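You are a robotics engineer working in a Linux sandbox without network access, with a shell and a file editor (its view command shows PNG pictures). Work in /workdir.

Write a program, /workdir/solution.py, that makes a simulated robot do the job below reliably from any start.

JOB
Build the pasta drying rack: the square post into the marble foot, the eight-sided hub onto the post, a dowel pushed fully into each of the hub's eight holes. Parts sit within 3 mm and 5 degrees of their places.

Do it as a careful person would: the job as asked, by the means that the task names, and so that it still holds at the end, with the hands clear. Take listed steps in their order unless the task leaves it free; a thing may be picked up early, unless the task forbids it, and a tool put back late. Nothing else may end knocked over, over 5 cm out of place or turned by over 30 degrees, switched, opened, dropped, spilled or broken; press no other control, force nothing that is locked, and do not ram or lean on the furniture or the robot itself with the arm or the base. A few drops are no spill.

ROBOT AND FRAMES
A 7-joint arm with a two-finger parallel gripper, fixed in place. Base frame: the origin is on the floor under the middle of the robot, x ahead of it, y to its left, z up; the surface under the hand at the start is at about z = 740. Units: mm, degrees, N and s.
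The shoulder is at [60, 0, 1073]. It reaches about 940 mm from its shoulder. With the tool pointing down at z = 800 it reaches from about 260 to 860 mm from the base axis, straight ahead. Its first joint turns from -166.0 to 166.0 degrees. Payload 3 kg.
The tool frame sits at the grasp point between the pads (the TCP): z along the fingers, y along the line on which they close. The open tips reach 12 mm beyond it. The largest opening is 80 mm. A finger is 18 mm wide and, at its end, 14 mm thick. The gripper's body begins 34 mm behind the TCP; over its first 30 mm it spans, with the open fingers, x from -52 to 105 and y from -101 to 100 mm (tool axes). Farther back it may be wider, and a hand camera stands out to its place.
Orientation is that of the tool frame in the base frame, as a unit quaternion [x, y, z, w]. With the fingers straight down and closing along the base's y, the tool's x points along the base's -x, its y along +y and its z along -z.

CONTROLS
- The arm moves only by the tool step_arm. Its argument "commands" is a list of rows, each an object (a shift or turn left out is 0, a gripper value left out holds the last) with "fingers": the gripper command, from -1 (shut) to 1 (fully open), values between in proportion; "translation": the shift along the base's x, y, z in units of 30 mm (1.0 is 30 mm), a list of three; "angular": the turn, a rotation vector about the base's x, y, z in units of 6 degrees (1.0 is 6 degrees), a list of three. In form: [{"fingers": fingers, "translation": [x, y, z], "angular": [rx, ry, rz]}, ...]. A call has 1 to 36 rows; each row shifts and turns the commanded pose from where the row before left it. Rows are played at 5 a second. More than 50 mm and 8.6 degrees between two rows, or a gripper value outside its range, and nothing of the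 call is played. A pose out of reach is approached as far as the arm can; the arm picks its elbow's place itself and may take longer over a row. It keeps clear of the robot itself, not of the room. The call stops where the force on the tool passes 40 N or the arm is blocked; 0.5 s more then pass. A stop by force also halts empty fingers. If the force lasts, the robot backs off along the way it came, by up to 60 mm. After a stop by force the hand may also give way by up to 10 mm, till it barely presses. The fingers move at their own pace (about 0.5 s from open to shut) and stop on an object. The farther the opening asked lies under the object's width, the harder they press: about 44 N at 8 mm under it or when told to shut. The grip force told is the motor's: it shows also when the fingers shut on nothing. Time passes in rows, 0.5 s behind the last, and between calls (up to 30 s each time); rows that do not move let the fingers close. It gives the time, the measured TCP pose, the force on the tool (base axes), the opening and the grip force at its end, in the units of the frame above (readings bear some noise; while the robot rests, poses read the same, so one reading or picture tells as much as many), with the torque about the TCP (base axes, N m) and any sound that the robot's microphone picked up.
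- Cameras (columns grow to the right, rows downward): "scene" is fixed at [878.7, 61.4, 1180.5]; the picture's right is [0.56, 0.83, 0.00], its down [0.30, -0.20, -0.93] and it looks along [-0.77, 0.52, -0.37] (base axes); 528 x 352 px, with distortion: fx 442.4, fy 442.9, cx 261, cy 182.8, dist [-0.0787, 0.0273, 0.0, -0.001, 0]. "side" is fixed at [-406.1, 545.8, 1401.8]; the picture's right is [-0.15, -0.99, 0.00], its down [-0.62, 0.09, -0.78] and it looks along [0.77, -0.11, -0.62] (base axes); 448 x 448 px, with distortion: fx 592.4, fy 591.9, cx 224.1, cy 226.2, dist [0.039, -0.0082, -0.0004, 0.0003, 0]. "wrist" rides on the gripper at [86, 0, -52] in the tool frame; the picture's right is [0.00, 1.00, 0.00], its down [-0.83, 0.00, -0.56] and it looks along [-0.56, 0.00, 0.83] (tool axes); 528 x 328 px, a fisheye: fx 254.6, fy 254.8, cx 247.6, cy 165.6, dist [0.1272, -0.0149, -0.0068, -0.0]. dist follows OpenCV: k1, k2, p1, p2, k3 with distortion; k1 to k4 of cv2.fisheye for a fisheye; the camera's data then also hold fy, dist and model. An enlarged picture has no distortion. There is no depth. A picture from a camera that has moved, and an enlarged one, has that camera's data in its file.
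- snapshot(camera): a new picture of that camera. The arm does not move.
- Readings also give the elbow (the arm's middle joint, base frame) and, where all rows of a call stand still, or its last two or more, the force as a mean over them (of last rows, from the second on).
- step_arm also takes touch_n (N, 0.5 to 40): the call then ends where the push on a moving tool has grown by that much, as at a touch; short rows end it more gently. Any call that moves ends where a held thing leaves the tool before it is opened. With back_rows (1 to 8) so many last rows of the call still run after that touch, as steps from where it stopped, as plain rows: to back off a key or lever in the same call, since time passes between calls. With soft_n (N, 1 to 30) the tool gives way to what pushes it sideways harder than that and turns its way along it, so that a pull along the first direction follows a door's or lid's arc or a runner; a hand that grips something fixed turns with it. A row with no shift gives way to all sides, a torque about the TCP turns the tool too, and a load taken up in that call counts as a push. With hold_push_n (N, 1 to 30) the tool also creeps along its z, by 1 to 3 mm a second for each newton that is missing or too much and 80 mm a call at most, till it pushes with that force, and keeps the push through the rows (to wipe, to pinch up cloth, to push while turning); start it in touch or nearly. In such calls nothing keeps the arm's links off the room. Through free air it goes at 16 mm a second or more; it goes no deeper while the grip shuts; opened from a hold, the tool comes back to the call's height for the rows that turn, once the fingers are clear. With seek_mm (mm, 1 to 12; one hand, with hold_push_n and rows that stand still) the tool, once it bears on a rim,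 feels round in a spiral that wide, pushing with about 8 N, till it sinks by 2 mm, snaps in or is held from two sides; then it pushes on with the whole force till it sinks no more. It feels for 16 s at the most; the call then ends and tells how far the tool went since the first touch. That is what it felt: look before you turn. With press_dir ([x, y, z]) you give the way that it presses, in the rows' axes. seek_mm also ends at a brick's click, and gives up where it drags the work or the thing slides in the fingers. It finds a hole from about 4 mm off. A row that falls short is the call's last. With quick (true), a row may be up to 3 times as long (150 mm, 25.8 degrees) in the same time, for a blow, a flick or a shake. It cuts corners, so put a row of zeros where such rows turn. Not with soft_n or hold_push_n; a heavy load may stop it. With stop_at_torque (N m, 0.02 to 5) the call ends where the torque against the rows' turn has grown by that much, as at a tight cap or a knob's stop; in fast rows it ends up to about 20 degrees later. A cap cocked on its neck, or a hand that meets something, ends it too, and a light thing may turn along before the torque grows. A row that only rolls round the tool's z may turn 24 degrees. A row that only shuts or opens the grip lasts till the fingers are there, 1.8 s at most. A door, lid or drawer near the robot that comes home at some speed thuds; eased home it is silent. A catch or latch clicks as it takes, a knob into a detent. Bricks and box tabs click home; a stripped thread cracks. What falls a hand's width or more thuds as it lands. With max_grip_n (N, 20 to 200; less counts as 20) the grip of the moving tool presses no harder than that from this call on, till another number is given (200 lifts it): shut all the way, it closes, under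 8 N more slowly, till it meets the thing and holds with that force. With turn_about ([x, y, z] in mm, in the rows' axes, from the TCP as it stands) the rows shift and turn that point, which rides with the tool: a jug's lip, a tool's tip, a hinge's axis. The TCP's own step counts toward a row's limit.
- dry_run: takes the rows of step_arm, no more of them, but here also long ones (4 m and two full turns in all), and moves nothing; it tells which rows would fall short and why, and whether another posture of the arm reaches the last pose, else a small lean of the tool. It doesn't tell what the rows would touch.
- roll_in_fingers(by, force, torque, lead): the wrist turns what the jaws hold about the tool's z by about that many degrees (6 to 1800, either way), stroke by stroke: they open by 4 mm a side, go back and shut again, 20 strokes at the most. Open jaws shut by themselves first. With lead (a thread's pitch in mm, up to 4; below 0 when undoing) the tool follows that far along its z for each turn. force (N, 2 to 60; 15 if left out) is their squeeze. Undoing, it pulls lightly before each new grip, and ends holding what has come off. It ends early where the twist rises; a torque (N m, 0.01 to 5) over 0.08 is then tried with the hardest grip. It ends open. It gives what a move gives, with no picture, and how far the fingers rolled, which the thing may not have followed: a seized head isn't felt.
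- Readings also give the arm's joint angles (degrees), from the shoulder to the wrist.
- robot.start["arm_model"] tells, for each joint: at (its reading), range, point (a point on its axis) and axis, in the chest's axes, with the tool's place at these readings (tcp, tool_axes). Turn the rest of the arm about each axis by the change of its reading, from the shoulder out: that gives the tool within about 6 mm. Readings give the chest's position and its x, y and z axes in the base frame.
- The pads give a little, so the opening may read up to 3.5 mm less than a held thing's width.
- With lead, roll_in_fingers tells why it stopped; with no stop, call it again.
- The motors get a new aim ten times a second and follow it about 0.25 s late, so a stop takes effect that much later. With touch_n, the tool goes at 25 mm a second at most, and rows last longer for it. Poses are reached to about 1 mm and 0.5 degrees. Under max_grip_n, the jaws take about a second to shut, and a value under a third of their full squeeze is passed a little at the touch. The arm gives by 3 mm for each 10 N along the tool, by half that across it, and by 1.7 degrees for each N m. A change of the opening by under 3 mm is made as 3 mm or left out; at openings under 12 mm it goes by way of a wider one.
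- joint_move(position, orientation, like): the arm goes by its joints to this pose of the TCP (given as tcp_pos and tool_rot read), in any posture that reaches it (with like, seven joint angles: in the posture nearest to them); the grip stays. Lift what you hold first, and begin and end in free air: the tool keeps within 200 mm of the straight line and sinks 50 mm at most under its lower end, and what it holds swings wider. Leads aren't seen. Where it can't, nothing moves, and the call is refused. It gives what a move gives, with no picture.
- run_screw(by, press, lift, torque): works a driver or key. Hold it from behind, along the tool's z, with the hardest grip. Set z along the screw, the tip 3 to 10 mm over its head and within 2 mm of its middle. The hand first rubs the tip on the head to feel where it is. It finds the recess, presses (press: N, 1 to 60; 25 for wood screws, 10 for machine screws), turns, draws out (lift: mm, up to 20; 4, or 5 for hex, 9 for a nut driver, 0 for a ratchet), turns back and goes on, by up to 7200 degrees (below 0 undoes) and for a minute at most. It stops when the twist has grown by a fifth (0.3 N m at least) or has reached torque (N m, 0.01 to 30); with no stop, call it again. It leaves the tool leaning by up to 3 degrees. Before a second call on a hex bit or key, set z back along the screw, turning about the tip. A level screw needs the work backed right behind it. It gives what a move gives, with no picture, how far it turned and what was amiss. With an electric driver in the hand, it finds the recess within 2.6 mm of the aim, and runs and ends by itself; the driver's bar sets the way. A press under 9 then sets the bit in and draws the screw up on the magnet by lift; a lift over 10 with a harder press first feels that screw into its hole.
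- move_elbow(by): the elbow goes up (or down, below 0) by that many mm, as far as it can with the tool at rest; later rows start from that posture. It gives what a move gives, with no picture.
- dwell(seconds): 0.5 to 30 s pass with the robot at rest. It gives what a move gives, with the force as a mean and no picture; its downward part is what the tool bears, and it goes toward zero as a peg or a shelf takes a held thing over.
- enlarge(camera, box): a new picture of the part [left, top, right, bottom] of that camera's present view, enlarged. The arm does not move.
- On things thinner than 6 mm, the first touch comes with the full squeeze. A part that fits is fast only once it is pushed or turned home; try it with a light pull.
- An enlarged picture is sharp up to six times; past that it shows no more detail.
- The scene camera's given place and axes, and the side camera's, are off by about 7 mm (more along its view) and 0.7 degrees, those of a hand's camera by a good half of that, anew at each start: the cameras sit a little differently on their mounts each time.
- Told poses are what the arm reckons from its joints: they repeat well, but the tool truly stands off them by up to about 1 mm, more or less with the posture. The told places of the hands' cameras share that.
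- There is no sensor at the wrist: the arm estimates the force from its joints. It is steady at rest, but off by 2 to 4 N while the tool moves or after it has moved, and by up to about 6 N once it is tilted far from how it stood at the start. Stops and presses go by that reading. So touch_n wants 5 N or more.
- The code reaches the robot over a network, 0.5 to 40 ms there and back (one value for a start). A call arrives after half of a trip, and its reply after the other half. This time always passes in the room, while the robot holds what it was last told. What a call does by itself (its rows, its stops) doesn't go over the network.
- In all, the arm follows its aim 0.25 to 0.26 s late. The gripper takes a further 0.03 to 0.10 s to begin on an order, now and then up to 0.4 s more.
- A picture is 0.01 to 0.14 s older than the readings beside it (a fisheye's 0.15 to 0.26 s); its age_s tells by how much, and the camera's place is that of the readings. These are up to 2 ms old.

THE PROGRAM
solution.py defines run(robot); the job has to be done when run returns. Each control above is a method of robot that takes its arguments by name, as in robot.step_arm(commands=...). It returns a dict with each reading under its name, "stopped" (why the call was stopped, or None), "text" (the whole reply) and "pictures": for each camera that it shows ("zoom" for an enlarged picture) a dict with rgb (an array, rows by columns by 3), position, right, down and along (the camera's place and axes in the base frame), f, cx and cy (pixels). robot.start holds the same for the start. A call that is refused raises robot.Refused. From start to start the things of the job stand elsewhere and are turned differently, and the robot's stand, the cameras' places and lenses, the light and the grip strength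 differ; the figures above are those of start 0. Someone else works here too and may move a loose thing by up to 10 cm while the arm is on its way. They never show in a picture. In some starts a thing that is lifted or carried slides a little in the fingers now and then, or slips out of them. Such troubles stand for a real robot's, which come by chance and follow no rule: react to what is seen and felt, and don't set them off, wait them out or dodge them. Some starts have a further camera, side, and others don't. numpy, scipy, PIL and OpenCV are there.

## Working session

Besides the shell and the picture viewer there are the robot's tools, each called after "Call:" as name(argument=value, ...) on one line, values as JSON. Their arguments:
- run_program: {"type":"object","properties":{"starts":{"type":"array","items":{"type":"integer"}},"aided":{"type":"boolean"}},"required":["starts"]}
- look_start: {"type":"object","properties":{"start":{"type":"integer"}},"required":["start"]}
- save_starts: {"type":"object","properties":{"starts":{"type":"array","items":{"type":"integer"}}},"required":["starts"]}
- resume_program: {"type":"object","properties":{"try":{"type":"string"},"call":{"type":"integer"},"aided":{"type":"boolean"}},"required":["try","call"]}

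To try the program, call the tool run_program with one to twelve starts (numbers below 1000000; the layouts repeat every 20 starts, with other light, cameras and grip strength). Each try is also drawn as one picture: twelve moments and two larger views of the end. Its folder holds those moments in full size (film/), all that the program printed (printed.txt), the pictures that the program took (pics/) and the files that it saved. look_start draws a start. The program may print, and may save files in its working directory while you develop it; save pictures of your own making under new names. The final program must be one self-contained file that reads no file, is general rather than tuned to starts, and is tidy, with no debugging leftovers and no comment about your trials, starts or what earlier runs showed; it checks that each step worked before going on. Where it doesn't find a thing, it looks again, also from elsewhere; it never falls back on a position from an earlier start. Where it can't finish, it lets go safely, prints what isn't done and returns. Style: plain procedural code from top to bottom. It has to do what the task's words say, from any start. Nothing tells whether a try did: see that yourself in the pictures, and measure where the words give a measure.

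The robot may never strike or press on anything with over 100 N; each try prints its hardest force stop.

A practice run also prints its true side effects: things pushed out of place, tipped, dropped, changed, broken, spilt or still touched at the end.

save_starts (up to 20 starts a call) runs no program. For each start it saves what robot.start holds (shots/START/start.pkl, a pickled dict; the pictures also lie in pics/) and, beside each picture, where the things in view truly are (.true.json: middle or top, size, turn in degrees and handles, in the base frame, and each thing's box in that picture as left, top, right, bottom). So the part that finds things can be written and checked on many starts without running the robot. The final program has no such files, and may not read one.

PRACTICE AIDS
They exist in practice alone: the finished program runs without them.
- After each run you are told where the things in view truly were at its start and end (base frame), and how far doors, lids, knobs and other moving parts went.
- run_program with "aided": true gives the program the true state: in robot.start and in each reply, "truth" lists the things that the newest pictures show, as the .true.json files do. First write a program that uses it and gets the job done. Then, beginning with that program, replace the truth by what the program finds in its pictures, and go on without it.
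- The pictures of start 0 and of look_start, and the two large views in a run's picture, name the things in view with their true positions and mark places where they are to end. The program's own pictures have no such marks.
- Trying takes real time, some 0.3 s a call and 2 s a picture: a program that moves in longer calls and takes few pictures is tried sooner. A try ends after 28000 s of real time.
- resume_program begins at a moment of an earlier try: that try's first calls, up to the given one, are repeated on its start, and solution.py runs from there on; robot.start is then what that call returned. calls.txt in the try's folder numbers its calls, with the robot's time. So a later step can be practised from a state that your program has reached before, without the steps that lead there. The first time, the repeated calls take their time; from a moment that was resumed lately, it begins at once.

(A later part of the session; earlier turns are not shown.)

```bash
cd /workdir; cat src/50_post.py src/60_hub.py src/80_run.py
```

```text
# ---------------------------------------------------------------- the post

def plan_standing(arm, scene, held):
    """The best quarter turn for standing up the post so held, with the posture for it; None if there is none."""
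    best, best_merit = None, -np.inf
    for quarter in range(4):
        low = in_socket(scene.foot, quarter) @ inverse(held)
        facing_out = -level(low[:3, 2]) @ toward_robot(arm, low)
        if facing_out > -0.35:
            path = [shifted(low, Z * (SOCKET_DEPTH + 60)), low, backed(low, 70)]
            joints, merit = best_posture(arm, scene, path, 50, but=scene.post)
            if merit + 15 * facing_out > best_merit:
                best, best_merit = (quarter, joints), merit + 15 * facing_out
    return best


def plan_post_grip(arm, scene):
    """The best grip on the lying post from which it can be stood up.

    Fingers that slant toward the end that will go down keep the wrist high at the foot. A leaning hand reaches
    farther; the post then rolls toward the pads as they shut, though maybe not all the way. The room round the
    foot is meant for the rack and so is free: the hand keeps abreast of the foot if it can.
    """
    beads, plans, standing = obstacles(scene, scene.post), [], {}
    for sign, slant, offset, lean in product((1, -1), (20, 10, 0), range(0, 91, 15), range(0, 28, 3)):
        for depth in (6, 9, 12, 15):
            plan = bar_grip(arm, scene.post, sign, lean, bar_in_hand(180 - slant, offset, depth))
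            stretch = stretch_left(arm, plan.grip)
            gap = hand_clearance(plan.grip, POST.opening, None, beads, scene.table) if stretch > 1 else 0
            if gap > 0:
                astray = abs((backed(plan.grip, 120) - scene.foot)[:3, 3] @ scene.post[:3, 2])
                merit = (2 * min(gap, 6) + 0.7 * min(stretch, 15) + 0.8 * min(lean, 9) + 0.2 * slant - 0.07 * offset
                         - 0.06 * depth ** 2 - 0.003 * max(astray - 40, 0) ** 2
                         - 15 * sum(apart(plan.grip, T) < 12 for T in scene.tried))
                plans.append((merit, (slant, offset), plan))
            if gap > 6 or stretch < -5:
                break
    best, best_merit = None, -np.inf
    for merit, kind, plan in sorted(plans, key=lambda item: -item[0]):
        if merit > best_merit:
            if kind not in standing:
                standing[kind] = plan_standing(arm, scene, plan.held)
            if standing[kind] and can_follow(arm, scene, POST, plan):
                merit -= 0.2 * abs(plan.joints[2])
                best, best_merit = (plan, merit) if merit > best_merit else (best, best_merit)
    if best is None:
        raise Trouble("the post lies where the hand can't grip it")
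    return best


def pick_post(arm, scene):
    for _ in range(3):
        plan = plan_post_grip(arm, scene)
        scene.post = close_in(arm, scene, POST, plan)
        if ends_apart(scene.post, plan.bar, POST_LENGTH) < 6:
            break
    scene.tried.append(plan.grip)
    grasp(arm, POST, scene.post @ inverse(plan.bar) @ plan.grip, plan.held)
    arm.load.roll = azimuth(Z @ (plan.grip @ plan.held)[:3, :3])
    scene.post = None
    move(arm, shifted(arm.aim, Z * 40), 5, touch_n=12)
    look_at_held_bar(arm)
    rise(arm, scene, plan.inward)


def look_at_socket(arm, scene, above, joints):
    """Measures the foot with the hand turned as it will be for the post, but off to the side nearer the robot."""
    def shown(T):
        points = expected_edges(from_hand(arm, arm.lens, T), foot_edges, scene.foot)[0]
        return ((points[:, 2] > scene.foot[2, 3] + COLLAR_TOP - 5).sum() - 0.1 * apart(T, above)
                - 0.5 * max(distance_out(arm, T) - distance_out(arm, above) + 60, 0))

    back = -level(above[:3, 2])
    choices = [shifted(above, back * behind + np.cross(Z, back) * side)
               for side, behind in product((110, -110, 150, -150), (70, 110, 150))]
    for T in sorted(choices, key=lambda T: -shown(T)):
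        gap, there = rehearse(arm, scene, straight(above, T), joints, arm.opening, arm.load)
        if gap > 10 and way_up(arm, scene, T, there, arm.opening, arm.load)[2] > 5:
            travel(arm, scene, T, there)
            scene.foot = measure(arm, FOOT, scene.foot)
            return
    raise Trouble("there is no room to look at the foot")


def stand_post(arm, scene):
    """Sets the held post into the foot."""
    plan = plan_standing(arm, scene, arm.load.held)
    if plan is None:
        raise Trouble("the post can't be stood up from this grip")
    quarter, joints = plan

    def hand_at(gap):
        return shifted(in_socket(scene.foot, quarter), Z * (SOCKET_DEPTH + gap)) @ inverse(arm.load.held)

    look_at_socket(arm, scene, hand_at(60), joints)
    move(arm, hand_at(60), 20)
    move(arm, hand_at(25), 10)
    if not seat(arm, in_socket(scene.foot, quarter), SOCKET_DEPTH, look_at_held_bar):
        move(arm, shifted(arm.aim, Z * 50), 10)
        raise Trouble("the post didn't go into the foot")
    set_fingers(arm, 50)
    scene.post, scene.post_stands = in_socket(scene.foot, quarter), True
    move(arm, backed(arm.aim, 70), 10)
    scene.foot = measure(arm, STAND, scene.foot)
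    scene.post = in_socket(scene.foot)


# ---------------------------------------------------------------- the hub

KNOB_GRIP = Z * 69.0


def look_at_held_hub(arm):
    """Measures how the hub hangs between the pads. Gives the picture."""
    view = load_views(arm, [HUB.beads[:, :3]], 16)[0]
    T = arm.tcp @ arm.load.held
    swings = [turned(T, arm.tcp[:3, 1] * angle, arm.tcp[:3, 3]) for angle in (0, -3, 3, -6, 6, -9, 9)]
    T = best_shift(view, hub_edges, swings, level_grid(6, 1.5) @ arm.tcp[:3, [0, 2, 1]].T, 1.0)
    update_load(arm, *fit([view], hub_edges, T, 3, 3, (2.0, 1.2, 0.7, 0.5, 0.3), KNOB_GRIP))
    return view


def collar_score(view, hub):
    points, _, normals = expected_edges(view, collar_edges, hub)
    return edge_scores(view, edge_field(view, hub, 1.0), points, normals, level_grid(1.5, 0.5)).max()


def pick_hub(arm, scene):
    """Takes the hub by its knob, with the camera low enough to see which way the square collar is turned."""
    inward = azimuth(toward_robot(arm, scene.hub))
    set_fingers(arm, HUB.opening)
    for tilt, side in product((18, 8), (0, 30, -30, 60, -60, 90, -90, 135, -135, 180)):
        grip = pose(place(scene.hub, KNOB_GRIP), hanging(inward + side, tilt))
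        merit = best_posture(arm, scene, [backed(grip, 80), grip], HUB.opening, but=scene.hub)[1]
        if merit > 18 and visit(arm, scene, [backed(grip, 80)]):
            break
    else:
        raise Trouble("the hub stands where the hand can't grip it")
    hub = scene.hub = measure(arm, HUB, scene.hub)
    grip = pose(place(hub, KNOB_GRIP), grip[:3, :3])
    grasp(arm, HUB, grip, inverse(grip) @ hub)
    scene.hub = None
    move(arm, shifted(arm.aim, Z * 70), 10)
    view = look_at_held_hub(arm)
    arm.load.held = max((arm.load.held @ upright((0, 0, 0), yaw) for yaw in (0, 45)),
                        key=lambda held: collar_score(view, arm.tcp @ held))


def look_at_post_top(arm, scene, above, joints):
    """Measures the standing post past the held hub, from either side."""
    top, views = ends(scene.post, POST_LENGTH)[0], []
    for side in (75, -75):
        T = shifted(above, level(above[:3, 1]) * side)
        gap, there = rehearse(arm, scene, straight(above, T), joints, arm.opening, arm.load)
        if gap > 5:
            travel(arm, scene, T, there)
            views.append(close_view(arm, np.array([top, top - Z * 60]), 28))
    if not views or any(view is None for view in views):
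        raise Trouble("there is no room to look at the post")
    T = best_shift(views[0], post_edges, [scene.post], level_grid(9, 1.5), 1.0)
    T = along_ray(views[0], views[-1], POST, T, top, (0,)) if len(views) > 1 else T
    T, quality = fit(views, post_edges, T, 3, (1, 1, 0.5), pivot=-Z * POST_LENGTH / 2)
    if quality < 0.6:
        raise Trouble("the post isn't where it was")
    scene.post = T


def mount_hub(arm, scene):
    """Sets the held hub onto the post and presses both home."""
    def hand_at(quarter, gap):
        return shifted(on_post(scene.post, quarter), Z * (HUB_SOCKET + gap)) @ inverse(arm.load.held)

    plans = [best_posture(arm, scene, [hand_at(k, 40), hand_at(k, -HUB_SOCKET)], HUB.opening) for k in range(4)]
    quarter = max(range(4), key=lambda k: plans[k][1] - 8 * hand_at(k, 0)[:3, 2] @ toward_robot(arm, scene.post))
    if plans[quarter][0] is None:
        raise Trouble("the hub can't be taken to the post in this grip")
    look_at_post_top(arm, scene, hand_at(quarter, 30), plans[quarter][0])
    move(arm, hand_at(quarter, 30), 15)
    if not seat(arm, on_post(scene.post, quarter), HUB_SOCKET, look_at_held_hub):
        move(arm, shifted(arm.aim, Z * 25), 5)
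        arm.load.held = arm.load.held @ upright((0, 0, 0), 45)
        raise Trouble("the hub didn't go onto the post")
    scene.hub, scene.hub_on = arm.tcp @ arm.load.held, True
    set_fingers(arm, HUB.opening)
    move(arm, backed(arm.aim, 80), 10)
    scene.hub = measure(arm, HUB, scene.hub)
    if abs(scene.hub[2, 3] - scene.table - HUB_ON_POST) > 2.5:
        press_hub(arm, scene)


def press_hub(arm, scene):
    """Takes the hub by its knob again, from just above it, and presses harder."""
    grip = pose(place(scene.hub, KNOB_GRIP), arm.aim[:3, :3])
    grasp(arm, HUB, grip, inverse(grip) @ scene.hub)
    free = arm.force[2]
    press_down(arm, 30, 20)
    ease_off(arm, free)
    set_fingers(arm, HUB.opening)
    move(arm, backed(arm.aim, 80), 10)
    scene.hub = measure(arm, HUB, scene.hub)
    if scene.hub[2, 3] - scene.table - HUB_ON_POST > 3.5:
        print("The hub or the post stays a little high.")


# ---------------------------------------------------------------- the job

def first_guess(robot):
    """Where the work is likely to be: where the room's camera looks."""
    camera = robot.start["pictures"]["scene"]
    eye, along = np.array(camera["position"]), np.array(camera["along"])
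    return eye + along * np.clip((TABLE + 120 - eye[2]) / min(along[2], -0.1), 300, 1500)


def survey(arm, scene):
    """Finds where the parts are and how far the rack is built."""
    spot = first_guess(arm.robot) if scene.foot is None else scene.foot[:3, 3]
    holds = arm.load.part if arm.load else None
    if scene.hub_on:
        found = search(arm, scene, HUB, spot, scene.table + HUB_ON_POST, 1, [scene.hub])
        if found:
            was = azimuth(scene.hub[:3, 0])
            scene.hub = upright(found[0][:3, 3], was + wrap(azimuth(found[0][:3, 0]) - was, 45))
            scene.foot = upright(np.r_[scene.hub[:2, 3], scene.table], azimuth(scene.hub[:3, 0]))
            inspect_rack(arm, scene)
        else:
            scene.hub, scene.hub_on, scene.filled = find(arm, scene, HUB, spot), False, {}
    if scene.post_stands and not scene.hub_on:
        found = search(arm, scene, STAND, spot, scene.table, 1, [scene.foot])
        if found:
            scene.foot = found[0]
        else:
            scene.post, scene.post_stands = find(arm, scene, POST, spot), False
    if scene.post_stands:
        scene.post = in_socket(scene.foot)
    else:
        scene.foot = find(arm, scene, FOOT, spot, scene.foot)
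        if not arm.calibrated:
            calibrate(arm, scene)
    spot = scene.foot[:3, 3]
    if not scene.post_stands and holds is not POST:
        scene.post = find(arm, scene, POST, spot, scene.post)
    if not scene.hub_on and holds is not HUB:
        scene.hub = find(arm, scene, HUB, spot, scene.hub)
    if len(scene.filled) < 8 and not holds:
        scene.loose = search(arm, scene, DOWEL, spot, scene.table, 8 - len(scene.filled), scene.loose)
        scene.first_places = scene.first_places or list(scene.loose)


def build(arm, scene):
    """Goes on with the job from where it stands."""
    if not scene.post_stands:
        if not arm.load:
            pick_post(arm, scene)
        stand_post(arm, scene)
    if not scene.hub_on:
        if not arm.load:
            pick_hub(arm, scene)
        mount_hub(arm, scene)
    while len(scene.filled) < 8:
        if not arm.load and not scene.loose:
            raise Trouble("a dowel is missing")
        insert_dowel(arm, scene, None if arm.load else pick_dowel(arm, scene))
    for pushes_left in (2, 1, 0):
        inspect_rack(arm, scene)
        if len(scene.filled) < 8:
            raise Trouble("a dowel is out of its hole")
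        if not short_holes(scene) or not pushes_left:
            return
        for hole in short_holes(scene):
            push_home(arm, scene, hole)


def let_go(arm, scene):
    """Lays down what the hand holds and takes the hand clear."""
    try:
        if arm.load:
            put_back(arm, scene)
        rise(arm, scene)
    except Trouble as trouble:
        print(f"Couldn't get clear: {trouble}.")


def run(robot):
    arm = connect(robot)
    scene = SimpleNamespace(table=TABLE, foot=None, post=None, hub=None, loose=[], first_places=[], filled={},
                            tried=[], post_stands=False, hub_on=False)
    setbacks = [0] * 11
    while max(setbacks) < 6:
        try:
            survey(arm, scene)
            build(arm, scene)
            break
        except Trouble as trouble:
            print(f"Trouble: {trouble}.")
        setbacks[scene.post_stands + scene.hub_on + len(scene.filled)] += 1
        if arm.load:
            arm.load.failures += 1
            if arm.load.failures > 2:
                let_go(arm, scene)
    let_go(arm, scene)

    undone = [text for text, left in (
        ("the post isn't in the foot", not scene.post_stands), ("the hub isn't on the post", not scene.hub_on),
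        (f"no dowel in {8 - len(scene.filled)} of the holes", len(scene.filled) < 8),
        (f"{len(short_holes(scene))} of the dowels may not be fully in", short_holes(scene))) if left]
    print("Not done: " + "; ".join(undone) + "." if undone else "The rack is built.")
```

```bash
cd /workdir; cat src/70_dowels.py; cat dbg.py; cat mk.sh lg.sh
```

```text
# ---------------------------------------------------------------- the dowels

# The ways to hold a dowel, the best first, as its pitch in the hand and the length from its tip to the pads.
# Those round 180 degrees turn the hand about; the last ones lean the wrist over the hub and so reach the far holes.
DOWEL_HOLDS = ((-8, 54), (0, 54), (188, 54), (8, 54), (180, 54), (14, 70), (173, 54), (20, 77), (26, 85), (32, 98))

# Holds farther back, for a dowel that has room for the fingers only there, and how far a dowel is pushed to make room.
LONG_HOLDS = [(pitch, length) for length in (80, 106, 130, 150) for pitch in (180, 166)]
NUDGE = 28.0


def dowel_in_hand(pitch, length, depth=6.0):
    return bar_in_hand(pitch, DOWEL_LENGTH / 2 - length, depth)


def plan_insertion(arm, scene, hole, held, margin=2.0):
    """The best way to fill the hole from this hold, if its merit is finite.

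    It tells the hand's roll about the dowel, the pose from which to look at the hub first, and the posture for that.
    """
    best = SimpleNamespace(merit=-np.inf)
    for roll, side in product((0, 12, -12, 24, -24), (58, -58)):
        near, home = (in_hole(scene.hub, hole, depth, roll) for depth in (-12, HOLE_DEPTH + 5))
        across, up = near[:3, :3] @ [75, side, 0], near[:3, 0] * 45
        near, home = near @ inverse(held), home @ inverse(held)
        look = pose(place(scene.hub, Z * HOLE_HEIGHT) + across, near[:3, :3])
        if (best.merit < 20 - 0.3 * abs(roll) and across[2] > 55
                and hand_clearance(home, DOWEL.opening, None, obstacles(scene), scene.table) > margin):
            joints, merit = best_posture(arm, scene, [look, shifted(near, up), near, home], DOWEL.opening)
            if merit - 0.3 * abs(roll) > best.merit:
                best = SimpleNamespace(roll=roll, look=look, joints=joints, merit=merit - 0.3 * abs(roll))
    return best


def open_holes(scene):
    """The empty holes. Those that face the loose dowels come last, since their dowels will be in the hand's way."""
    return sorted((hole for hole in range(8) if hole not in scene.filled),
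                  key=lambda hole: -min([apart(in_hole(scene.hub, hole), T) for T in scene.loose] + [np.inf]))


def outward(scene, plan):
    """How much farther a grip is from the foot, where the room is known to be free, than the dowel's middle."""
    return apart(plan.grip, scene.foot) - apart(plan.bar, scene.foot)


def plan_dowel_grip(arm, scene, dowel, hold, leeway):
    """The best grip that gives this hold on the dowel, or None. It keeps off the places where a grip has failed."""
    beads, plans = obstacles(scene, dowel), []
    for sign, lean, depth in product((1, -1), (12, 8, 4, 0, -8), (6, 8, 10)):
        plan = bar_grip(arm, dowel, sign, lean, dowel_in_hand(*hold, depth))
        gap = hand_clearance(plan.grip, DOWEL.opening, None, beads, scene.table)
        if gap > 0.5 and outward(scene, plan) < leeway and all(apart(plan.grip, T) > 10 for T in scene.tried):
            plans.append((3 * min(gap, 3) + 0.3 * lean - depth - 0.1 * apart(plan.grip, scene.foot), plan))
    for _, plan in sorted(plans, key=lambda item: -item[0]):
        if can_follow(arm, scene, DOWEL, plan):
            return plan
    return None


def plan_dowel(arm, scene, dowels, leeway):
    """The grip for the first of these dowels that can be taken, with the hole that it is meant for, or None."""
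    for holds in (DOWEL_HOLDS, LONG_HOLDS):
        grips = {}
        for hole in open_holes(scene):
            merits = {hold: min(plan_insertion(arm, scene, hole, dowel_in_hand(*hold)).merit, 14) - rank
                      for rank, hold in enumerate(holds) if grips.get(hold, True)}
            for hold in sorted((hold for hold in merits if merits[hold] > -np.inf), key=lambda hold: -merits[hold]):
                grips[hold] = next(filter(None, (plan_dowel_grip(arm, scene, T, hold, leeway) for T in dowels)), None)
                if grips[hold]:
                    grips[hold].hole = hole
                    return grips[hold]
    return None


def plan_nudge(arm, scene, dowels, leeway):
    """The way to push one of these dowels lengthwise with shut fingers, to free its neighbour's end, or None."""
    for lean, pitch, run_up, dowel, sign, side in product((0, 8, -8), (0, -14), (4, 12), dowels, (1, -1), (8, -8)):
        plan = bar_grip(arm, dowel, sign, lean, shifted(dowel_in_hand(pitch, -9 - run_up, 14), Y * side))
        plan.hole, plan.run_up, plan.along = None, run_up, sign * dowel[:3, 2]
        pushed = shifted(plan.grip, plan.along * (run_up + NUDGE))
        gap = hand_clearance(pushed, 0, None, obstacles(scene, dowel), scene.table)
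        if gap > 2 and outward(scene, plan) < leeway and can_follow(arm, scene, DOWEL, plan):
            return plan
    return None


def nudge(arm, plan, start):
    """Pushes a dowel lengthwise from the start pose. Gives the shift that the dowel has made."""
    move(arm, backed(start, HOVER), 12)
    set_fingers(arm, 0)
    steer(arm, [backed(start, HOVER - 3), backed(start, HOVER - 6)])
    if not glide(arm, arm.aim @ pose(Z * (HOVER - 6)), 4, touch_n=8):
        glide(arm, shifted(arm.aim, plan.along * (plan.run_up + NUDGE)), 3, touch_n=8)
    pushed = max(difference(start, arm.tcp)[0] @ plan.along - plan.run_up, 0)
    move(arm, shifted(backed(arm.aim, HOVER), -3 * plan.along), 10)
    return plan.along * pushed


def plan_next_dowel(arm, scene):
    """Plans for the dowels that have left their places first, and for those that they crowd, then for the others.

    The farthest goes first, and none that lies under another.
    """
    def gap(T):
        return distance_to_segment(beads_of((DOWEL, S) for S in strays)[:, :2], *ends(T, DOWEL_LENGTH)[:, :2]).min()

    dowels = sorted(scene.loose, key=lambda T: -distance_out(arm, T))
    strays = [T for T in dowels if all(ends_apart(T, first) > 8 for first in scene.first_places)]
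    crowd = strays + [T for T in dowels if 9 < gap(T) < 28]
    for group, leeway in product((crowd, [T for T in dowels if gap(T) >= 28]), (30, DOWEL_LENGTH)):
        plan = group and (plan_dowel(arm, scene, group, leeway) or plan_nudge(arm, scene, group, leeway))
        if plan:
            return plan
    raise Trouble("no dowel lies where the hand can grip it")


def pick_dowel(arm, scene):
    """Picks up a dowel. Gives the hole that it is meant for."""
    for _ in range(8):
        plan = plan_next_dowel(arm, scene)
        dowel = close_in(arm, scene, DOWEL, plan)
        others = [T for T in scene.loose if T is not plan.bar]
        scene.loose = others + [dowel]
        grip = dowel @ inverse(plan.bar) @ plan.grip
        if ends_apart(dowel, plan.bar) > 5:
            continue
        if plan.hole is None:
            scene.loose[-1] = shifted(dowel, nudge(arm, plan, grip))
            continue
        scene.tried.append(grip)
        grasp(arm, DOWEL, grip, plan.held)
        scene.loose, scene.tried = others, []
        move(arm, shifted(arm.aim, Z * 40), 8)
        rise(arm, scene)
        return plan.hole
    raise Trouble("the dowels don't lie as they seem to")


def push_in(arm, scene, hole, limit):
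    """Pushes the held dowel along the hole bit by bit, till the rack pushes back. Tells whether it is in.

    The rack tips at little more than the limit (N), so the force is read at rest after each bit.
    """
    def depth():
        return depth_in(scene.hub, hole, arm.tcp @ arm.load.held)

    out = in_hole(scene.hub, hole)[:3, 2]
    forces = [arm.force @ out]
    while len(forces) < 16 and depth() < HOLE_DEPTH + 8:
        stopped = glide(arm, shifted(arm.aim, -out * 3.0), 1.5)
        forces.append(arm.force @ out)
        free = np.median(forces[:-2] or forces[:1])
        if stopped or forces[-1] - free > 1.5 * limit or min(forces[-2:]) - free > limit:
            return depth() > HOLE_DEPTH - 6
    return False


def release_dowel(arm, scene, hole):
    up = (arm.tcp @ arm.load.held)[:3, 0]
    move(arm, shifted(arm.aim, in_hole(scene.hub, hole)[:3, 2]), 1)
    scene.filled[hole] = in_hole(np.eye(4), hole)
    set_fingers(arm, DOWEL.opening + 4)
    move(arm, shifted(arm.aim, up * 60), 12)


def insert_dowel(arm, scene, first_choice):
    """Pushes the held dowel into a hole. If it meets the rim, it aims a little higher or lower."""
    for hole in sorted(open_holes(scene), key=lambda hole: hole != first_choice):
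        plan = plan_insertion(arm, scene, hole, arm.load.held, -2.0)
        if plan.merit > -np.inf:
            break
    else:
        raise Trouble("no hole can be reached in this grip")

    def hand_at(gap, higher):
        return in_hole(scene.hub, hole, -gap, plan.roll) @ pose(X * higher) @ inverse(arm.load.held)

    for higher in (1.0, 3.0, -1.0, 1.0):
        travel(arm, scene, plan.look, plan.joints)
        scene.hub = measure(arm, HUB, scene.hub, spokes(scene))
        move(arm, hand_at(12, 55), 20)
        move(arm, hand_at(12, higher), 5, touch_n=8)
        look_at_held_bar(arm)
        move(arm, hand_at(9, higher), 3)
        steer(arm, [hand_at(gap, higher) for gap in (6.5, 4, 2)], 1.25)
        if push_in(arm, scene, hole, 3.0):
            return release_dowel(arm, scene, hole)
        move(arm, hand_at(12, higher), 3)
        move(arm, hand_at(12, 55), 15)
    raise Trouble("the dowel doesn't go into its hole")


def push_home(arm, scene, hole):
    """Takes hold of a dowel that isn't fully in its hole, lines it up and pushes it again."""
    dowel = scene.hub @ scene.filled[hole]
    lined_up = in_hole(scene.hub, hole, depth_in(scene.hub, hole, dowel))
    set_fingers(arm, DOWEL.opening + 4)
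    for hold in DOWEL_HOLDS:
        held = dowel_in_hand(*hold, 2.0)
        grip = dowel @ inverse(held)
        path = [shifted(grip, Z * 65), grip, in_hole(scene.hub, hole, HOLE_DEPTH + 5) @ inverse(held)]
        joints, merit = best_posture(arm, scene, path, arm.opening, but=dowel)
        if merit > 0:
            travel(arm, scene, path[0], joints)
            grasp(arm, DOWEL, grip, held)
            glide(arm, turned(arm.aim, unit(np.cross(dowel[:3, 2], lined_up[:3, 2]))
                              * angle_between(dowel[:3, 2], lined_up[:3, 2]), mouth_of(scene.hub, hole)), 2)
            push_in(arm, scene, hole, 3.5)
            return release_dowel(arm, scene, hole)


def fit_spoke(views, hub, hole):
    """Like fit_bar, for a dowel in this hole. The less of it is in, the more it droops."""
    mouth, home, fits = mouth_of(hub, hole), in_hole(hub, hole), []
    for droop in (2.5, 5, 8, 11):
        swings = [turned(turned(home, -home[:3, 1] * droop, mouth), Z * angle, mouth) for angle in np.arange(-3, 3.1, 0.5)]
        T = best_shift(views[0], spoke_edges, swings, np.zeros((1, 3)), 1.0)
        fits.append(fit_bar(views, SPOKE, T, (1, 1, 3), (1, 1, 0.01), (-2, 20), place(inverse(T), mouth)))
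        if fits[-1][1] > 0.8:
            break
    return max(fits, key=lambda result: result[1])


def inspect_rack(arm, scene):
    """Looks down on the rack from two places, and notes which holes have a dowel and how it sits."""
    looks = []
    for _ in lookouts(arm, scene, scene.hub[:3, 3], scene.hub[2, 3]):
        hub = locate(screened(view_of(arm, HUB, scene.hub, 20), beads_of(spokes(scene))), HUB, scene.hub, 12)
        if hub is not None:
            scene.hub = hub
            looks.append([screened(view_of(arm, DOWEL, in_hole(hub, hole), 25), beads_at(HUB, hub)) for hole in range(8)])
        if len(looks) == 2:
            break
    else:
        raise Trouble("the rack can't be seen from above")
    for hole, views in enumerate(zip(*looks)):
        views = [view for view in views
                 if view is not None and len(expected_edges(view, spoke_edges, in_hole(scene.hub, hole))[0]) > 50]
        if views:
            T, quality, end_seen = fit_spoke(views, scene.hub, hole)
            if quality < 0.4:
                scene.filled.pop(hole, None)
            elif quality > 0.62 and end_seen:
                scene.filled[hole] = inverse(scene.hub) @ T


def short_holes(scene):
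    """The holes whose dowels aren't fully in."""
    return [hole for hole, T in scene.filled.items() if depth_in(np.eye(4), hole, T) < HOLE_DEPTH - 2.0]


# ======== DEBUG HARNESS (not part of the final program)
import pickle, os, time, traceback, functools
np.set_printoptions(precision=2,suppress=True,linewidth=200)
D=SimpleNamespace(all={},n=0,pic=0,t=0,last=None,truth=[],arm=None,scene=None,log=None,draw=True,text='',witness=False,dir='')
def log(*a):
    if D.log is None: D.log=open('log.txt','w')
    print('[%d %.0fs]'%(D.n,D.t),*a,file=D.log,flush=True)
def draw(view,items,name):
    im=view.rgb.astype(np.uint8)[...,::-1].copy()
    for model,T in items:
        for u in expected_edges(view,model,T)[1]: cv2.circle(im,tuple(np.round(u*8).astype(int)),8,(0,255,0),-1,cv2.LINE_AA,3)
    D.pic+=1;cv2.imwrite(D.dir+'d%03d_%s.jpg'%(D.pic,name),im);return 'd%03d'%D.pic
def show(T): return 'None' if T is None else '%s z%s x%.1f'%(T[:3,3].round(1),T[:3,2].round(3).tolist(),azimuth(T[:3,0]))
class Proxy:
    def __init__(s,r): s.r=r;s.start=r.start;s.start0=r.start;s.Refused=r.Refused
    def __getattr__(s,name):
        def call(**k):
            rep=getattr(s.r,name)(**k);D.n+=1;D.t=rep.get('t',D.t);D.text=rep.get('text','')
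            if rep.get('truth'):
                D.truth=rep['truth'];D.all.update({tuple(t['centre']):t for t in D.truth})
            if rep.get('stopped'): log('   STOPPED',name,{a:b for a,b in k.items() if a!='commands'},rep['stopped'],'F',rep.get('wrist_force'),'tcp',rep.get('tcp_pos'))
            for l in D.text.split('\n'):
                if 'sound' in l.lower() or 'heard' in l.lower(): log('   ',l)
            if name=='joint_move': log('   jump',np.round(k['position']),'like',np.round(k['like']),'got',np.round(rep['joint angles']))
            return rep
        return call
def true_near(p):
    if not D.truth: return ''
    t=min(D.truth,key=lambda t:np.linalg.norm(np.array(t['centre'])-p));return 'TRUE %s %s yaw %s tilt %s'%(t['name'][-5:],t['centre'],t.get('yaw'),t.get('tilt'))
def save_state(name):
    a={k:v for k,v in vars(D.arm).items() if k!='robot'}
    if a['load']: a['load']=SimpleNamespace(**{**vars(a['load']),'part':a['load'].part.name})
    pickle.dump((a,D.scene),open('state_%04d_%s.pkl'%(D.n,name),'wb'))
def wrap_fn(name,after=None,before=None):
    f=globals()[name]
    @functools.wraps(f)
    def g(*a,**k):
        if before: before(*a,**k)
        r=f(*a,**k)
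        if after: after(r,*a,**k)
        return r
    globals()[name]=g
def drawn(tag):
    views,model,T,q=D.last
    return 'q %.2f '%q+(' '.join(draw(v,[(model,T)],tag) for v in views) if D.draw else '')
def install():
    def a_fit(r,views,model,*a,**k): D.last=(views,model,r[0],r[1])
    wrap_fn('fit',a_fit)
    wrap_fn('locate',lambda r,view,part,guess,slack:view is not None and log('  locate',part.name,show(r),'' if r is None else 'moved %s'%(r-guess)[:3,3].round(1),drawn(part.name[:4]),true_near(D.last[2][:3,3])))
    wrap_fn('close_in',lambda r,arm,scene,part,plan:log('  close_in',show(r),'moved',(r-plan.bar)[:3,3].round(1),drawn('close'),true_near(r[:3,3])),
            lambda arm,scene,part,plan:log('  plan grip',show(plan.grip),'held',show(plan.held),'q',plan.joints.round(),'merit %.0f'%plan.merit))
    def b_load(arm,T,q):
        h=inverse(arm.tcp)@T;o=arm.load.held;L={'post':120,'dowel':-80,'hub':0}[arm.load.part.name]
        log('  in hand',arm.load.part.name,'tip',place(h,Z*L).round(2),'change',(place(h,Z*L)-place(o,Z*L)).round(2),'turn',difference(o,h)[1].round(2),'op',arm.opening,drawn('held'),*(('roll %.0f'%arm.load.roll,show(T),true_near(T[:3,3])) if L==120 else ()))
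    wrap_fn('update_load',None,b_load)
    wrap_fn('grasp',lambda r,arm,part,grip,held:log('  grasped',part.name,'miss',*difference(grip,arm.tcp),'op',arm.opening,'F',arm.force,'q',arm.joints.round()))
    wrap_fn('nudge',lambda r,arm,plan,start:log('  NUDGED',r,'start',show(start)))
    wrap_fn('solve_mount',lambda r,*a:log('  mount',r[0][:3,3],rotvec(r[0][:3,:3]),'foot',show(r[1]),'misfit %.2f'%r[2],true_near(r[1][:3,3])))
    wrap_fn('seat',lambda r,arm,*a:log('  seat',r,'left %.1f'%(arm.tcp@arm.load.held-a[0])[2,3],'F',arm.force))
    wrap_fn('press_down',lambda r,arm,*a,**k:log('  pressed',round(a[0],1),a[1],show(arm.tcp@arm.load.held),arm.force))
    wrap_fn('look_at_post_top',lambda r,arm,scene,*a:log('  post top',ends(scene.post,240)[0],show(scene.post),drawn('top'),true_near(scene.post[:3,3])))
    wrap_fn('pick_hub',lambda r,arm,scene:log('  collar',[float(round(collar_score(D.last[0][0],arm.tcp@arm.load.held@upright((0,0,0),y)),2)) for y in(0,45)],draw(D.last[0][0],[(collar_edges,arm.tcp@arm.load.held)],'collar')))
    def a_move(r,arm,T,*a,**k):
        if getattr(D,'push',None) is not None:
            out,hub,hole=D.push;D.trace.append('%.0f:%.1f'%(depth_in(hub,hole,arm.tcp@arm.load.held),arm.force@out-D.f0))
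    wrap_fn('glide',a_move)
    def b_push(arm,scene,hole,limit):
        H=in_hole(scene.hub,hole,0);D.push=(H[:3,2],scene.hub,hole);D.trace=[];D.f0=arm.force@H[:3,2];D.tip=place(inverse(H)@arm.tcp@arm.load.held,-Z*80)+Z*80
    def a_push(r,arm,scene,hole,limit):
        D.push=None;log('  PUSH hole',hole,'dir %.0f'%wrap(azimuth(in_hole(scene.hub,hole)[:3,2])-azimuth(-toward_robot(arm,scene.hub))),'len %.0f pitch %.0f roll %.0f'%(80+inverse(arm.load.held)[2,3],np.degrees(np.arctan2(arm.load.held[2,2],arm.load.held[0,2])),np.degrees(np.arcsin(arm.tcp[2,1]))),'from',D.tip.round(1),'f0 %.1f'%D.f0,' '.join(D.trace),'->',r,'q',arm.joints.round())
    wrap_fn('push_in',a_push,b_push)
    def a_spoke(r,views,hub,hole):
        D.last=(views,spoke_edges,r[0],r[1]);log('   spoke',hole,'depth %.1f droop %.1f end %d'%(depth_in(hub,hole,r[0]),-np.degrees(r[0][2,2]),r[2]),drawn('spoke'),true_near(r[0][:3,3]))
    wrap_fn('fit_spoke',a_spoke)
    wrap_fn('inspect_rack',lambda r,arm,scene:log('  holes',{h:float(round(depth_in(np.eye(4),h,T),1)) for h,T in scene.filled.items()}))
    def a_flb(r,view,part,*a): D.last=([view],part.edges,r[0],r[1]*(1 if r[2] else -1))
    wrap_fn('fit_lying_bar',a_flb)
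    def a_fb(r,views,part,*a,**k): D.last=(views,part.edges,r[0],r[1]*(1 if r[2] else -1))
    wrap_fn('fit_bar',a_fb)
    for name in('survey','pick_post','stand_post','pick_hub','mount_hub','pick_dowel','insert_dowel','inspect_rack','push_home','let_go'):
        def b(arm,scene,*a,name=name):
            D.arm,D.scene=arm,scene;log('==',name,*a,'cpu %.0f'%time.process_time());save_state(name)
        wrap_fn(name,None,b)
    def init(self,*a): Exception.__init__(self,*a);log('!! TROUBLE',*a,[f.name for f in traceback.extract_stack()[-9:-1] if f.name!='g'],drawn('trouble') if D.last else '')
    Trouble.__init__=init
def install_drops(robot):
    if not os.path.exists('/workdir/drops.txt'): return
    cfg=eval(open('/workdir/drops.txt').read());g=np.random.default_rng(int(robot.start0['pictures']['wrist']['rgb'].astype(int).sum())+cfg.get('seed',0));left=dict(cfg['max'])
    def a_grasp(r,arm,part,*a):
        if left.get(part.name,0)>0 and g.random()<cfg[part.name] and arm.tcp[2,3]<900:
            left[part.name]-=1;arm.load.drop_at=arm.tcp[2,3]+g.uniform(*cfg['h'])
    wrap_fn('grasp',a_grasp)
    real=globals()['glide']
    def glide(arm,T,step=30.0,**k):
        h=getattr(arm.load,'drop_at',1e9)
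        if T[2,3]<h: return real(arm,T,step,**k)
        P=blend(arm.aim,T,np.clip((h-arm.aim[2,3])/max(T[2,3]-arm.aim[2,3],1),0,1));real(arm,P,step,**k)
        d=unit(T[:3,3]-P[:3,3])*8+np.r_[g.normal(0,cfg.get('kick',5),2),0];name=arm.load.part.name
        if name=='hub' and cfg.get('tip'): real(arm,turned(P,heading(g.uniform(0,360))*g.uniform(*cfg['tip']),P[:3,3]),10)
        log('  TEST DROP',name,'at',P[:3,3].round())
        arm.robot.step_arm(commands=[{'translation':(d/30).tolist()},{'translation':(d/30).tolist(),'fingers':(arm.load.part.width+8)/40-1},{'translation':(d/30).tolist()},{'translation':(d/30).tolist()}])
        note(arm,arm.robot.step_arm(commands=[{'fingers':-1},{},{}]))
    globals()['glide']=glide
    def a_survey(r,arm,scene):
        log('  loose',[(T[:3,3].round().tolist(),round(azimuth(T[:3,2]))%180) for T in scene.loose])
        log('  true ',sorted((t['centre'],(t.get('yaw',0)+90)%180,t.get('tilt')) for t in D.all.values() if 'dowel'==t['name'] and t['centre'][2]<900))
    wrap_fn('survey',a_survey,lambda *a:D.all.clear())
def restore(robot,path):
    a,scene=pickle.load(open(path,'rb'));arm=SimpleNamespace(robot=robot,**a);vars(scene).setdefault('first_places',list(scene.loose))
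    if arm.load: arm.load.part={p.name:p for p in(POST,HUB,DOWEL)}[arm.load.part]
    return arm,scene
real_run=run
def run(robot):
    install();robot=Proxy(robot);install_drops(robot)
    path=open('/workdir/resume.txt').read().strip() if os.path.exists('/workdir/resume.txt') else ''
    if path:
        arm,scene=restore(robot,'/workdir/runs/'+path);D.n=int(path.split('state_')[1][:4])
        if 'EXPERIMENT' in globals(): return EXPERIMENT(arm,scene)
        g=globals();skip=['survey' not in path];real_survey=g['survey'];real_ns=SimpleNamespace
        g['connect']=lambda robot:arm
        def first_survey(a,s):
            if D.__dict__.setdefault('fresh',True): D.fresh=False;vars(s).update(vars(scene))
            if skip[0]: skip[0]=False
            else: real_survey(a,s)
        g['survey']=first_survey
    real_run(robot)
#!/bin/bash
cat src/[1-8]*.py dbg.py "$@" > solution.py; python3 -m py_compile solution.py
#!/bin/bash
# lg.sh run from to
grep -v "locate dowel\|WITNESS" runs/$1/log.txt | awk -v a=${2:-0} -v b=${3:-99999} '{n=substr($1,2)+0; if(n>=a&&n<=b)print}' | sed 's/stopped in row \([0-9]*\): the force on the tool changed by as much as was asked; the commanded pose now lies on the row.s line, as far along as the tool got/row \1 touch/; s/np.float64//g; s/; the commanded pose is now the measured one//; s/.<module>., .run., .run., //' | cut -c1-${W:-210}
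```

```bash
cd /workdir; for s in 20 22 24 25 27 29 30 32; do echo "=== $s"; grep "TROUBLE\|TEST DROP\|NUDGED" runs/024_start$s/log.txt | cut -c1-170; done
```

```text
=== 20
[78 87s]   TEST DROP post at [288. 594. 858.]
[80 90s] !! TROUBLE the post slipped out of the fingers ['run', 'build', 'pick_post', 'rise', 'move', 'glide', 'note'] q 0.89 d044 d045
[127 127s] !! TROUBLE the arm can't swing there (it found no way there; nothing moved) ['find', 'search', 'lookouts', 'visit', 'travel', 'jump', 'jump', 'jump'] q -0.12 d
[129 131s] !! TROUBLE the post is nowhere to be seen ['_run_code', '<module>', 'run', 'run', 'survey', 'find'] q -0.12 d073
[175 162s] !! TROUBLE the arm can't swing there (it found no way there; nothing moved) ['find', 'search', 'lookouts', 'visit', 'travel', 'jump', 'jump', 'jump'] q -0.33 d
[177 166s] !! TROUBLE the post is nowhere to be seen ['_run_code', '<module>', 'run', 'run', 'survey', 'find'] q -0.33 d101
[223 194s] !! TROUBLE the arm can't swing there (it found no way there; nothing moved) ['find', 'search', 'lookouts', 'visit', 'travel', 'jump', 'jump', 'jump'] q -0.21 d
[225 198s] !! TROUBLE the post is nowhere to be seen ['_run_code', '<module>', 'run', 'run', 'survey', 'find'] q -0.21 d129
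[271 227s] !! TROUBLE the arm can't swing there (it found no way there; nothing moved) ['find', 'search', 'lookouts', 'visit', 'travel', 'jump', 'jump', 'jump'] q -0.32 d
[273 231s] !! TROUBLE the post is nowhere to be seen ['_run_code', '<module>', 'run', 'run', 'survey', 'find'] q -0.32 d157
[319 261s] !! TROUBLE the arm can't swing there (it found no way there; nothing moved) ['find', 'search', 'lookouts', 'visit', 'travel', 'jump', 'jump', 'jump'] q -0.33 d
[321 265s] !! TROUBLE the post is nowhere to be seen ['_run_code', '<module>', 'run', 'run', 'survey', 'find'] q -0.33 d185
=== 22
[26 41s] !! TROUBLE the foot can't be seen from enough sides ['_run_code', '<module>', 'run', 'run', 'survey', 'calibrate'] q 0.37 d009
[340 542s]   TEST DROP dowel at [339. 454. 842.]
[342 545s] !! TROUBLE the dowel slipped out of the fingers ['run', 'build', 'pick_dowel', 'rise', 'move', 'glide', 'note'] q 0.98 d069 d070
=== 24
[395 598s] !! TROUBLE the dowel slipped out of the fingers ['pick_dowel', 'rise', 'move', 'glide', 'glide', 'note'] q 0.94 d088 d089
[452 645s]   NUDGED [ 19.82 -19.47   0.17] start [317.9 375.6 771.8] z[-0.002, 0.002, -1.0] x-44.6
=== 25
[78 78s] !! TROUBLE the post slipped out of the fingers ['pick_post', 'rise', 'move', 'glide', 'glide', 'note'] q -0.94 d043 d044
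[123 126s]   TEST DROP post at [335. 606. 835.]
[125 128s] !! TROUBLE the post slipped out of the fingers ['run', 'build', 'pick_post', 'rise', 'move', 'glide', 'note'] q -0.98 d066 d067
[243 299s]   TEST DROP dowel at [507. 532. 818.]
[245 302s] !! TROUBLE the dowel slipped out of the fingers ['run', 'build', 'pick_dowel', 'rise', 'move', 'glide', 'note'] q 0.95 d103 d104
[301 359s]   TEST DROP dowel at [500. 536. 808.]
[303 361s] !! TROUBLE the dowel slipped out of the fingers ['run', 'build', 'pick_dowel', 'rise', 'move', 'glide', 'note'] q 0.91 d138 d139
[444 555s]   TEST DROP dowel at [461. 478. 830.]
[446 558s] !! TROUBLE the dowel slipped out of the fingers ['run', 'build', 'pick_dowel', 'rise', 'move', 'glide', 'note'] q 0.99 d185 d186
=== 27
[24 34s] !! TROUBLE the foot can't be seen from enough sides ['_run_code', '<module>', 'run', 'run', 'survey', 'calibrate'] q 0.18 d010
=== 29
[96 133s] !! TROUBLE the hand didn't get where it should (None) ['run', 'build', 'stand_post', 'seat', 'steer', 'move'] q -0.91 d037 d038
[382 594s]   TEST DROP dowel at [414. 443. 871.]
[384 596s] !! TROUBLE the dowel slipped out of the fingers ['run', 'build', 'pick_dowel', 'rise', 'move', 'glide', 'note'] q 0.92 d082 d083
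[475 712s]   TEST DROP dowel at [392. 417. 842.]
[477 714s] !! TROUBLE the dowel slipped out of the fingers ['run', 'build', 'pick_dowel', 'rise', 'move', 'glide', 'note'] q 0.93 d116 d117
[575 838s]   TEST DROP dowel at [367. 389. 853.]
[577 840s] !! TROUBLE the dowel slipped out of the fingers ['run', 'build', 'pick_dowel', 'rise', 'move', 'glide', 'note'] q 0.96 d154 d155
=== 30
[130 191s] !! TROUBLE the dowel slipped out of the fingers ['build', 'pick_dowel', 'move', 'glide', 'glide', 'note'] q 0.94 d041 d042
[182 247s]   TEST DROP dowel at [468. 481. 812.]
[184 250s] !! TROUBLE the dowel slipped out of the fingers ['run', 'build', 'pick_dowel', 'rise', 'move', 'glide', 'note'] q 0.91 d072 d073
[236 306s]   TEST DROP dowel at [468. 484. 846.]
[238 308s] !! TROUBLE the dowel slipped out of the fingers ['run', 'build', 'pick_dowel', 'rise', 'move', 'glide', 'note'] q 0.99 d103 d104
[290 364s]   TEST DROP dowel at [418. 436. 872.]
[292 367s] !! TROUBLE the dowel slipped out of the fingers ['run', 'build', 'pick_dowel', 'rise', 'move', 'glide', 'note'] q 0.96 d134 d135
[480 636s] !! TROUBLE the dowel doesn't go into its hole ['_run_module_as_main', '_run_code', '<module>', 'run', 'run', 'build', 'insert_dowel'] q 0.91 d182 d183
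[701 954s] !! TROUBLE the dowel doesn't go into its hole ['_run_module_as_main', '_run_code', '<module>', 'run', 'run', 'build', 'insert_dowel'] q 0.93 d227 d228
[822 1125s] !! TROUBLE the dowel doesn't go into its hole ['_run_module_as_main', '_run_code', '<module>', 'run', 'run', 'build', 'insert_dowel'] q 0.94 d258 d259
[1147 1613s] !! TROUBLE a dowel is out of its hole ['_run_module_as_main', '_run_code', '<module>', 'run', 'run', 'build'] q 0.94 d333 d334
[1213 1657s] !! TROUBLE no dowel lies where the hand can grip it ['_run_code', '<module>', 'run', 'run', 'build', 'pick_dowel', 'plan_next_dowel'] q 0.98 d382 d383
[1258 1676s] !! TROUBLE no dowel lies where the hand can grip it ['_run_code', '<module>', 'run', 'run', 'build', 'pick_dowel', 'plan_next_dowel'] q 0.73 d419
[1300 1692s] !! TROUBLE no dowel lies where the hand can grip it ['_run_code', '<module>', 'run', 'run', 'build', 'pick_dowel', 'plan_next_dowel'] q 0.77 d455
[1343 1708s] !! TROUBLE no dowel lies where the hand can grip it ['_run_code', '<module>', 'run', 'run', 'build', 'pick_dowel', 'plan_next_dowel'] q 0.75 d492
[1385 1723s] !! TROUBLE no dowel lies where the hand can grip it ['_run_code', '<module>', 'run', 'run', 'build', 'pick_dowel', 'plan_next_dowel'] q 0.76 d528
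=== 32
[64 82s]   TEST DROP post at [268. 622. 870.]
[66 84s] !! TROUBLE the post slipped out of the fingers ['run', 'build', 'pick_post', 'rise', 'move', 'glide', 'note'] q -0.96 d028 d029
[111 120s] !! TROUBLE the foot is nowhere to be seen ['_run_code', '<module>', 'run', 'run', 'survey', 'find'] q 0.44 d053
[154 150s] !! TROUBLE the foot is nowhere to be seen ['_run_code', '<module>', 'run', 'run', 'survey', 'find'] q 0.45 d076
[200 180s] !! TROUBLE the foot is nowhere to be seen ['_run_code', '<module>', 'run', 'run', 'survey', 'find'] q 0.45 d102
[242 212s] !! TROUBLE the foot is nowhere to be seen ['_run_code', '<module>', 'run', 'run', 'survey', 'find'] q 0.44 d124
[283 242s] !! TROUBLE the foot is nowhere to be seen ['_run_code', '<module>', 'run', 'run', 'survey', 'find'] q 0.43 d145
```

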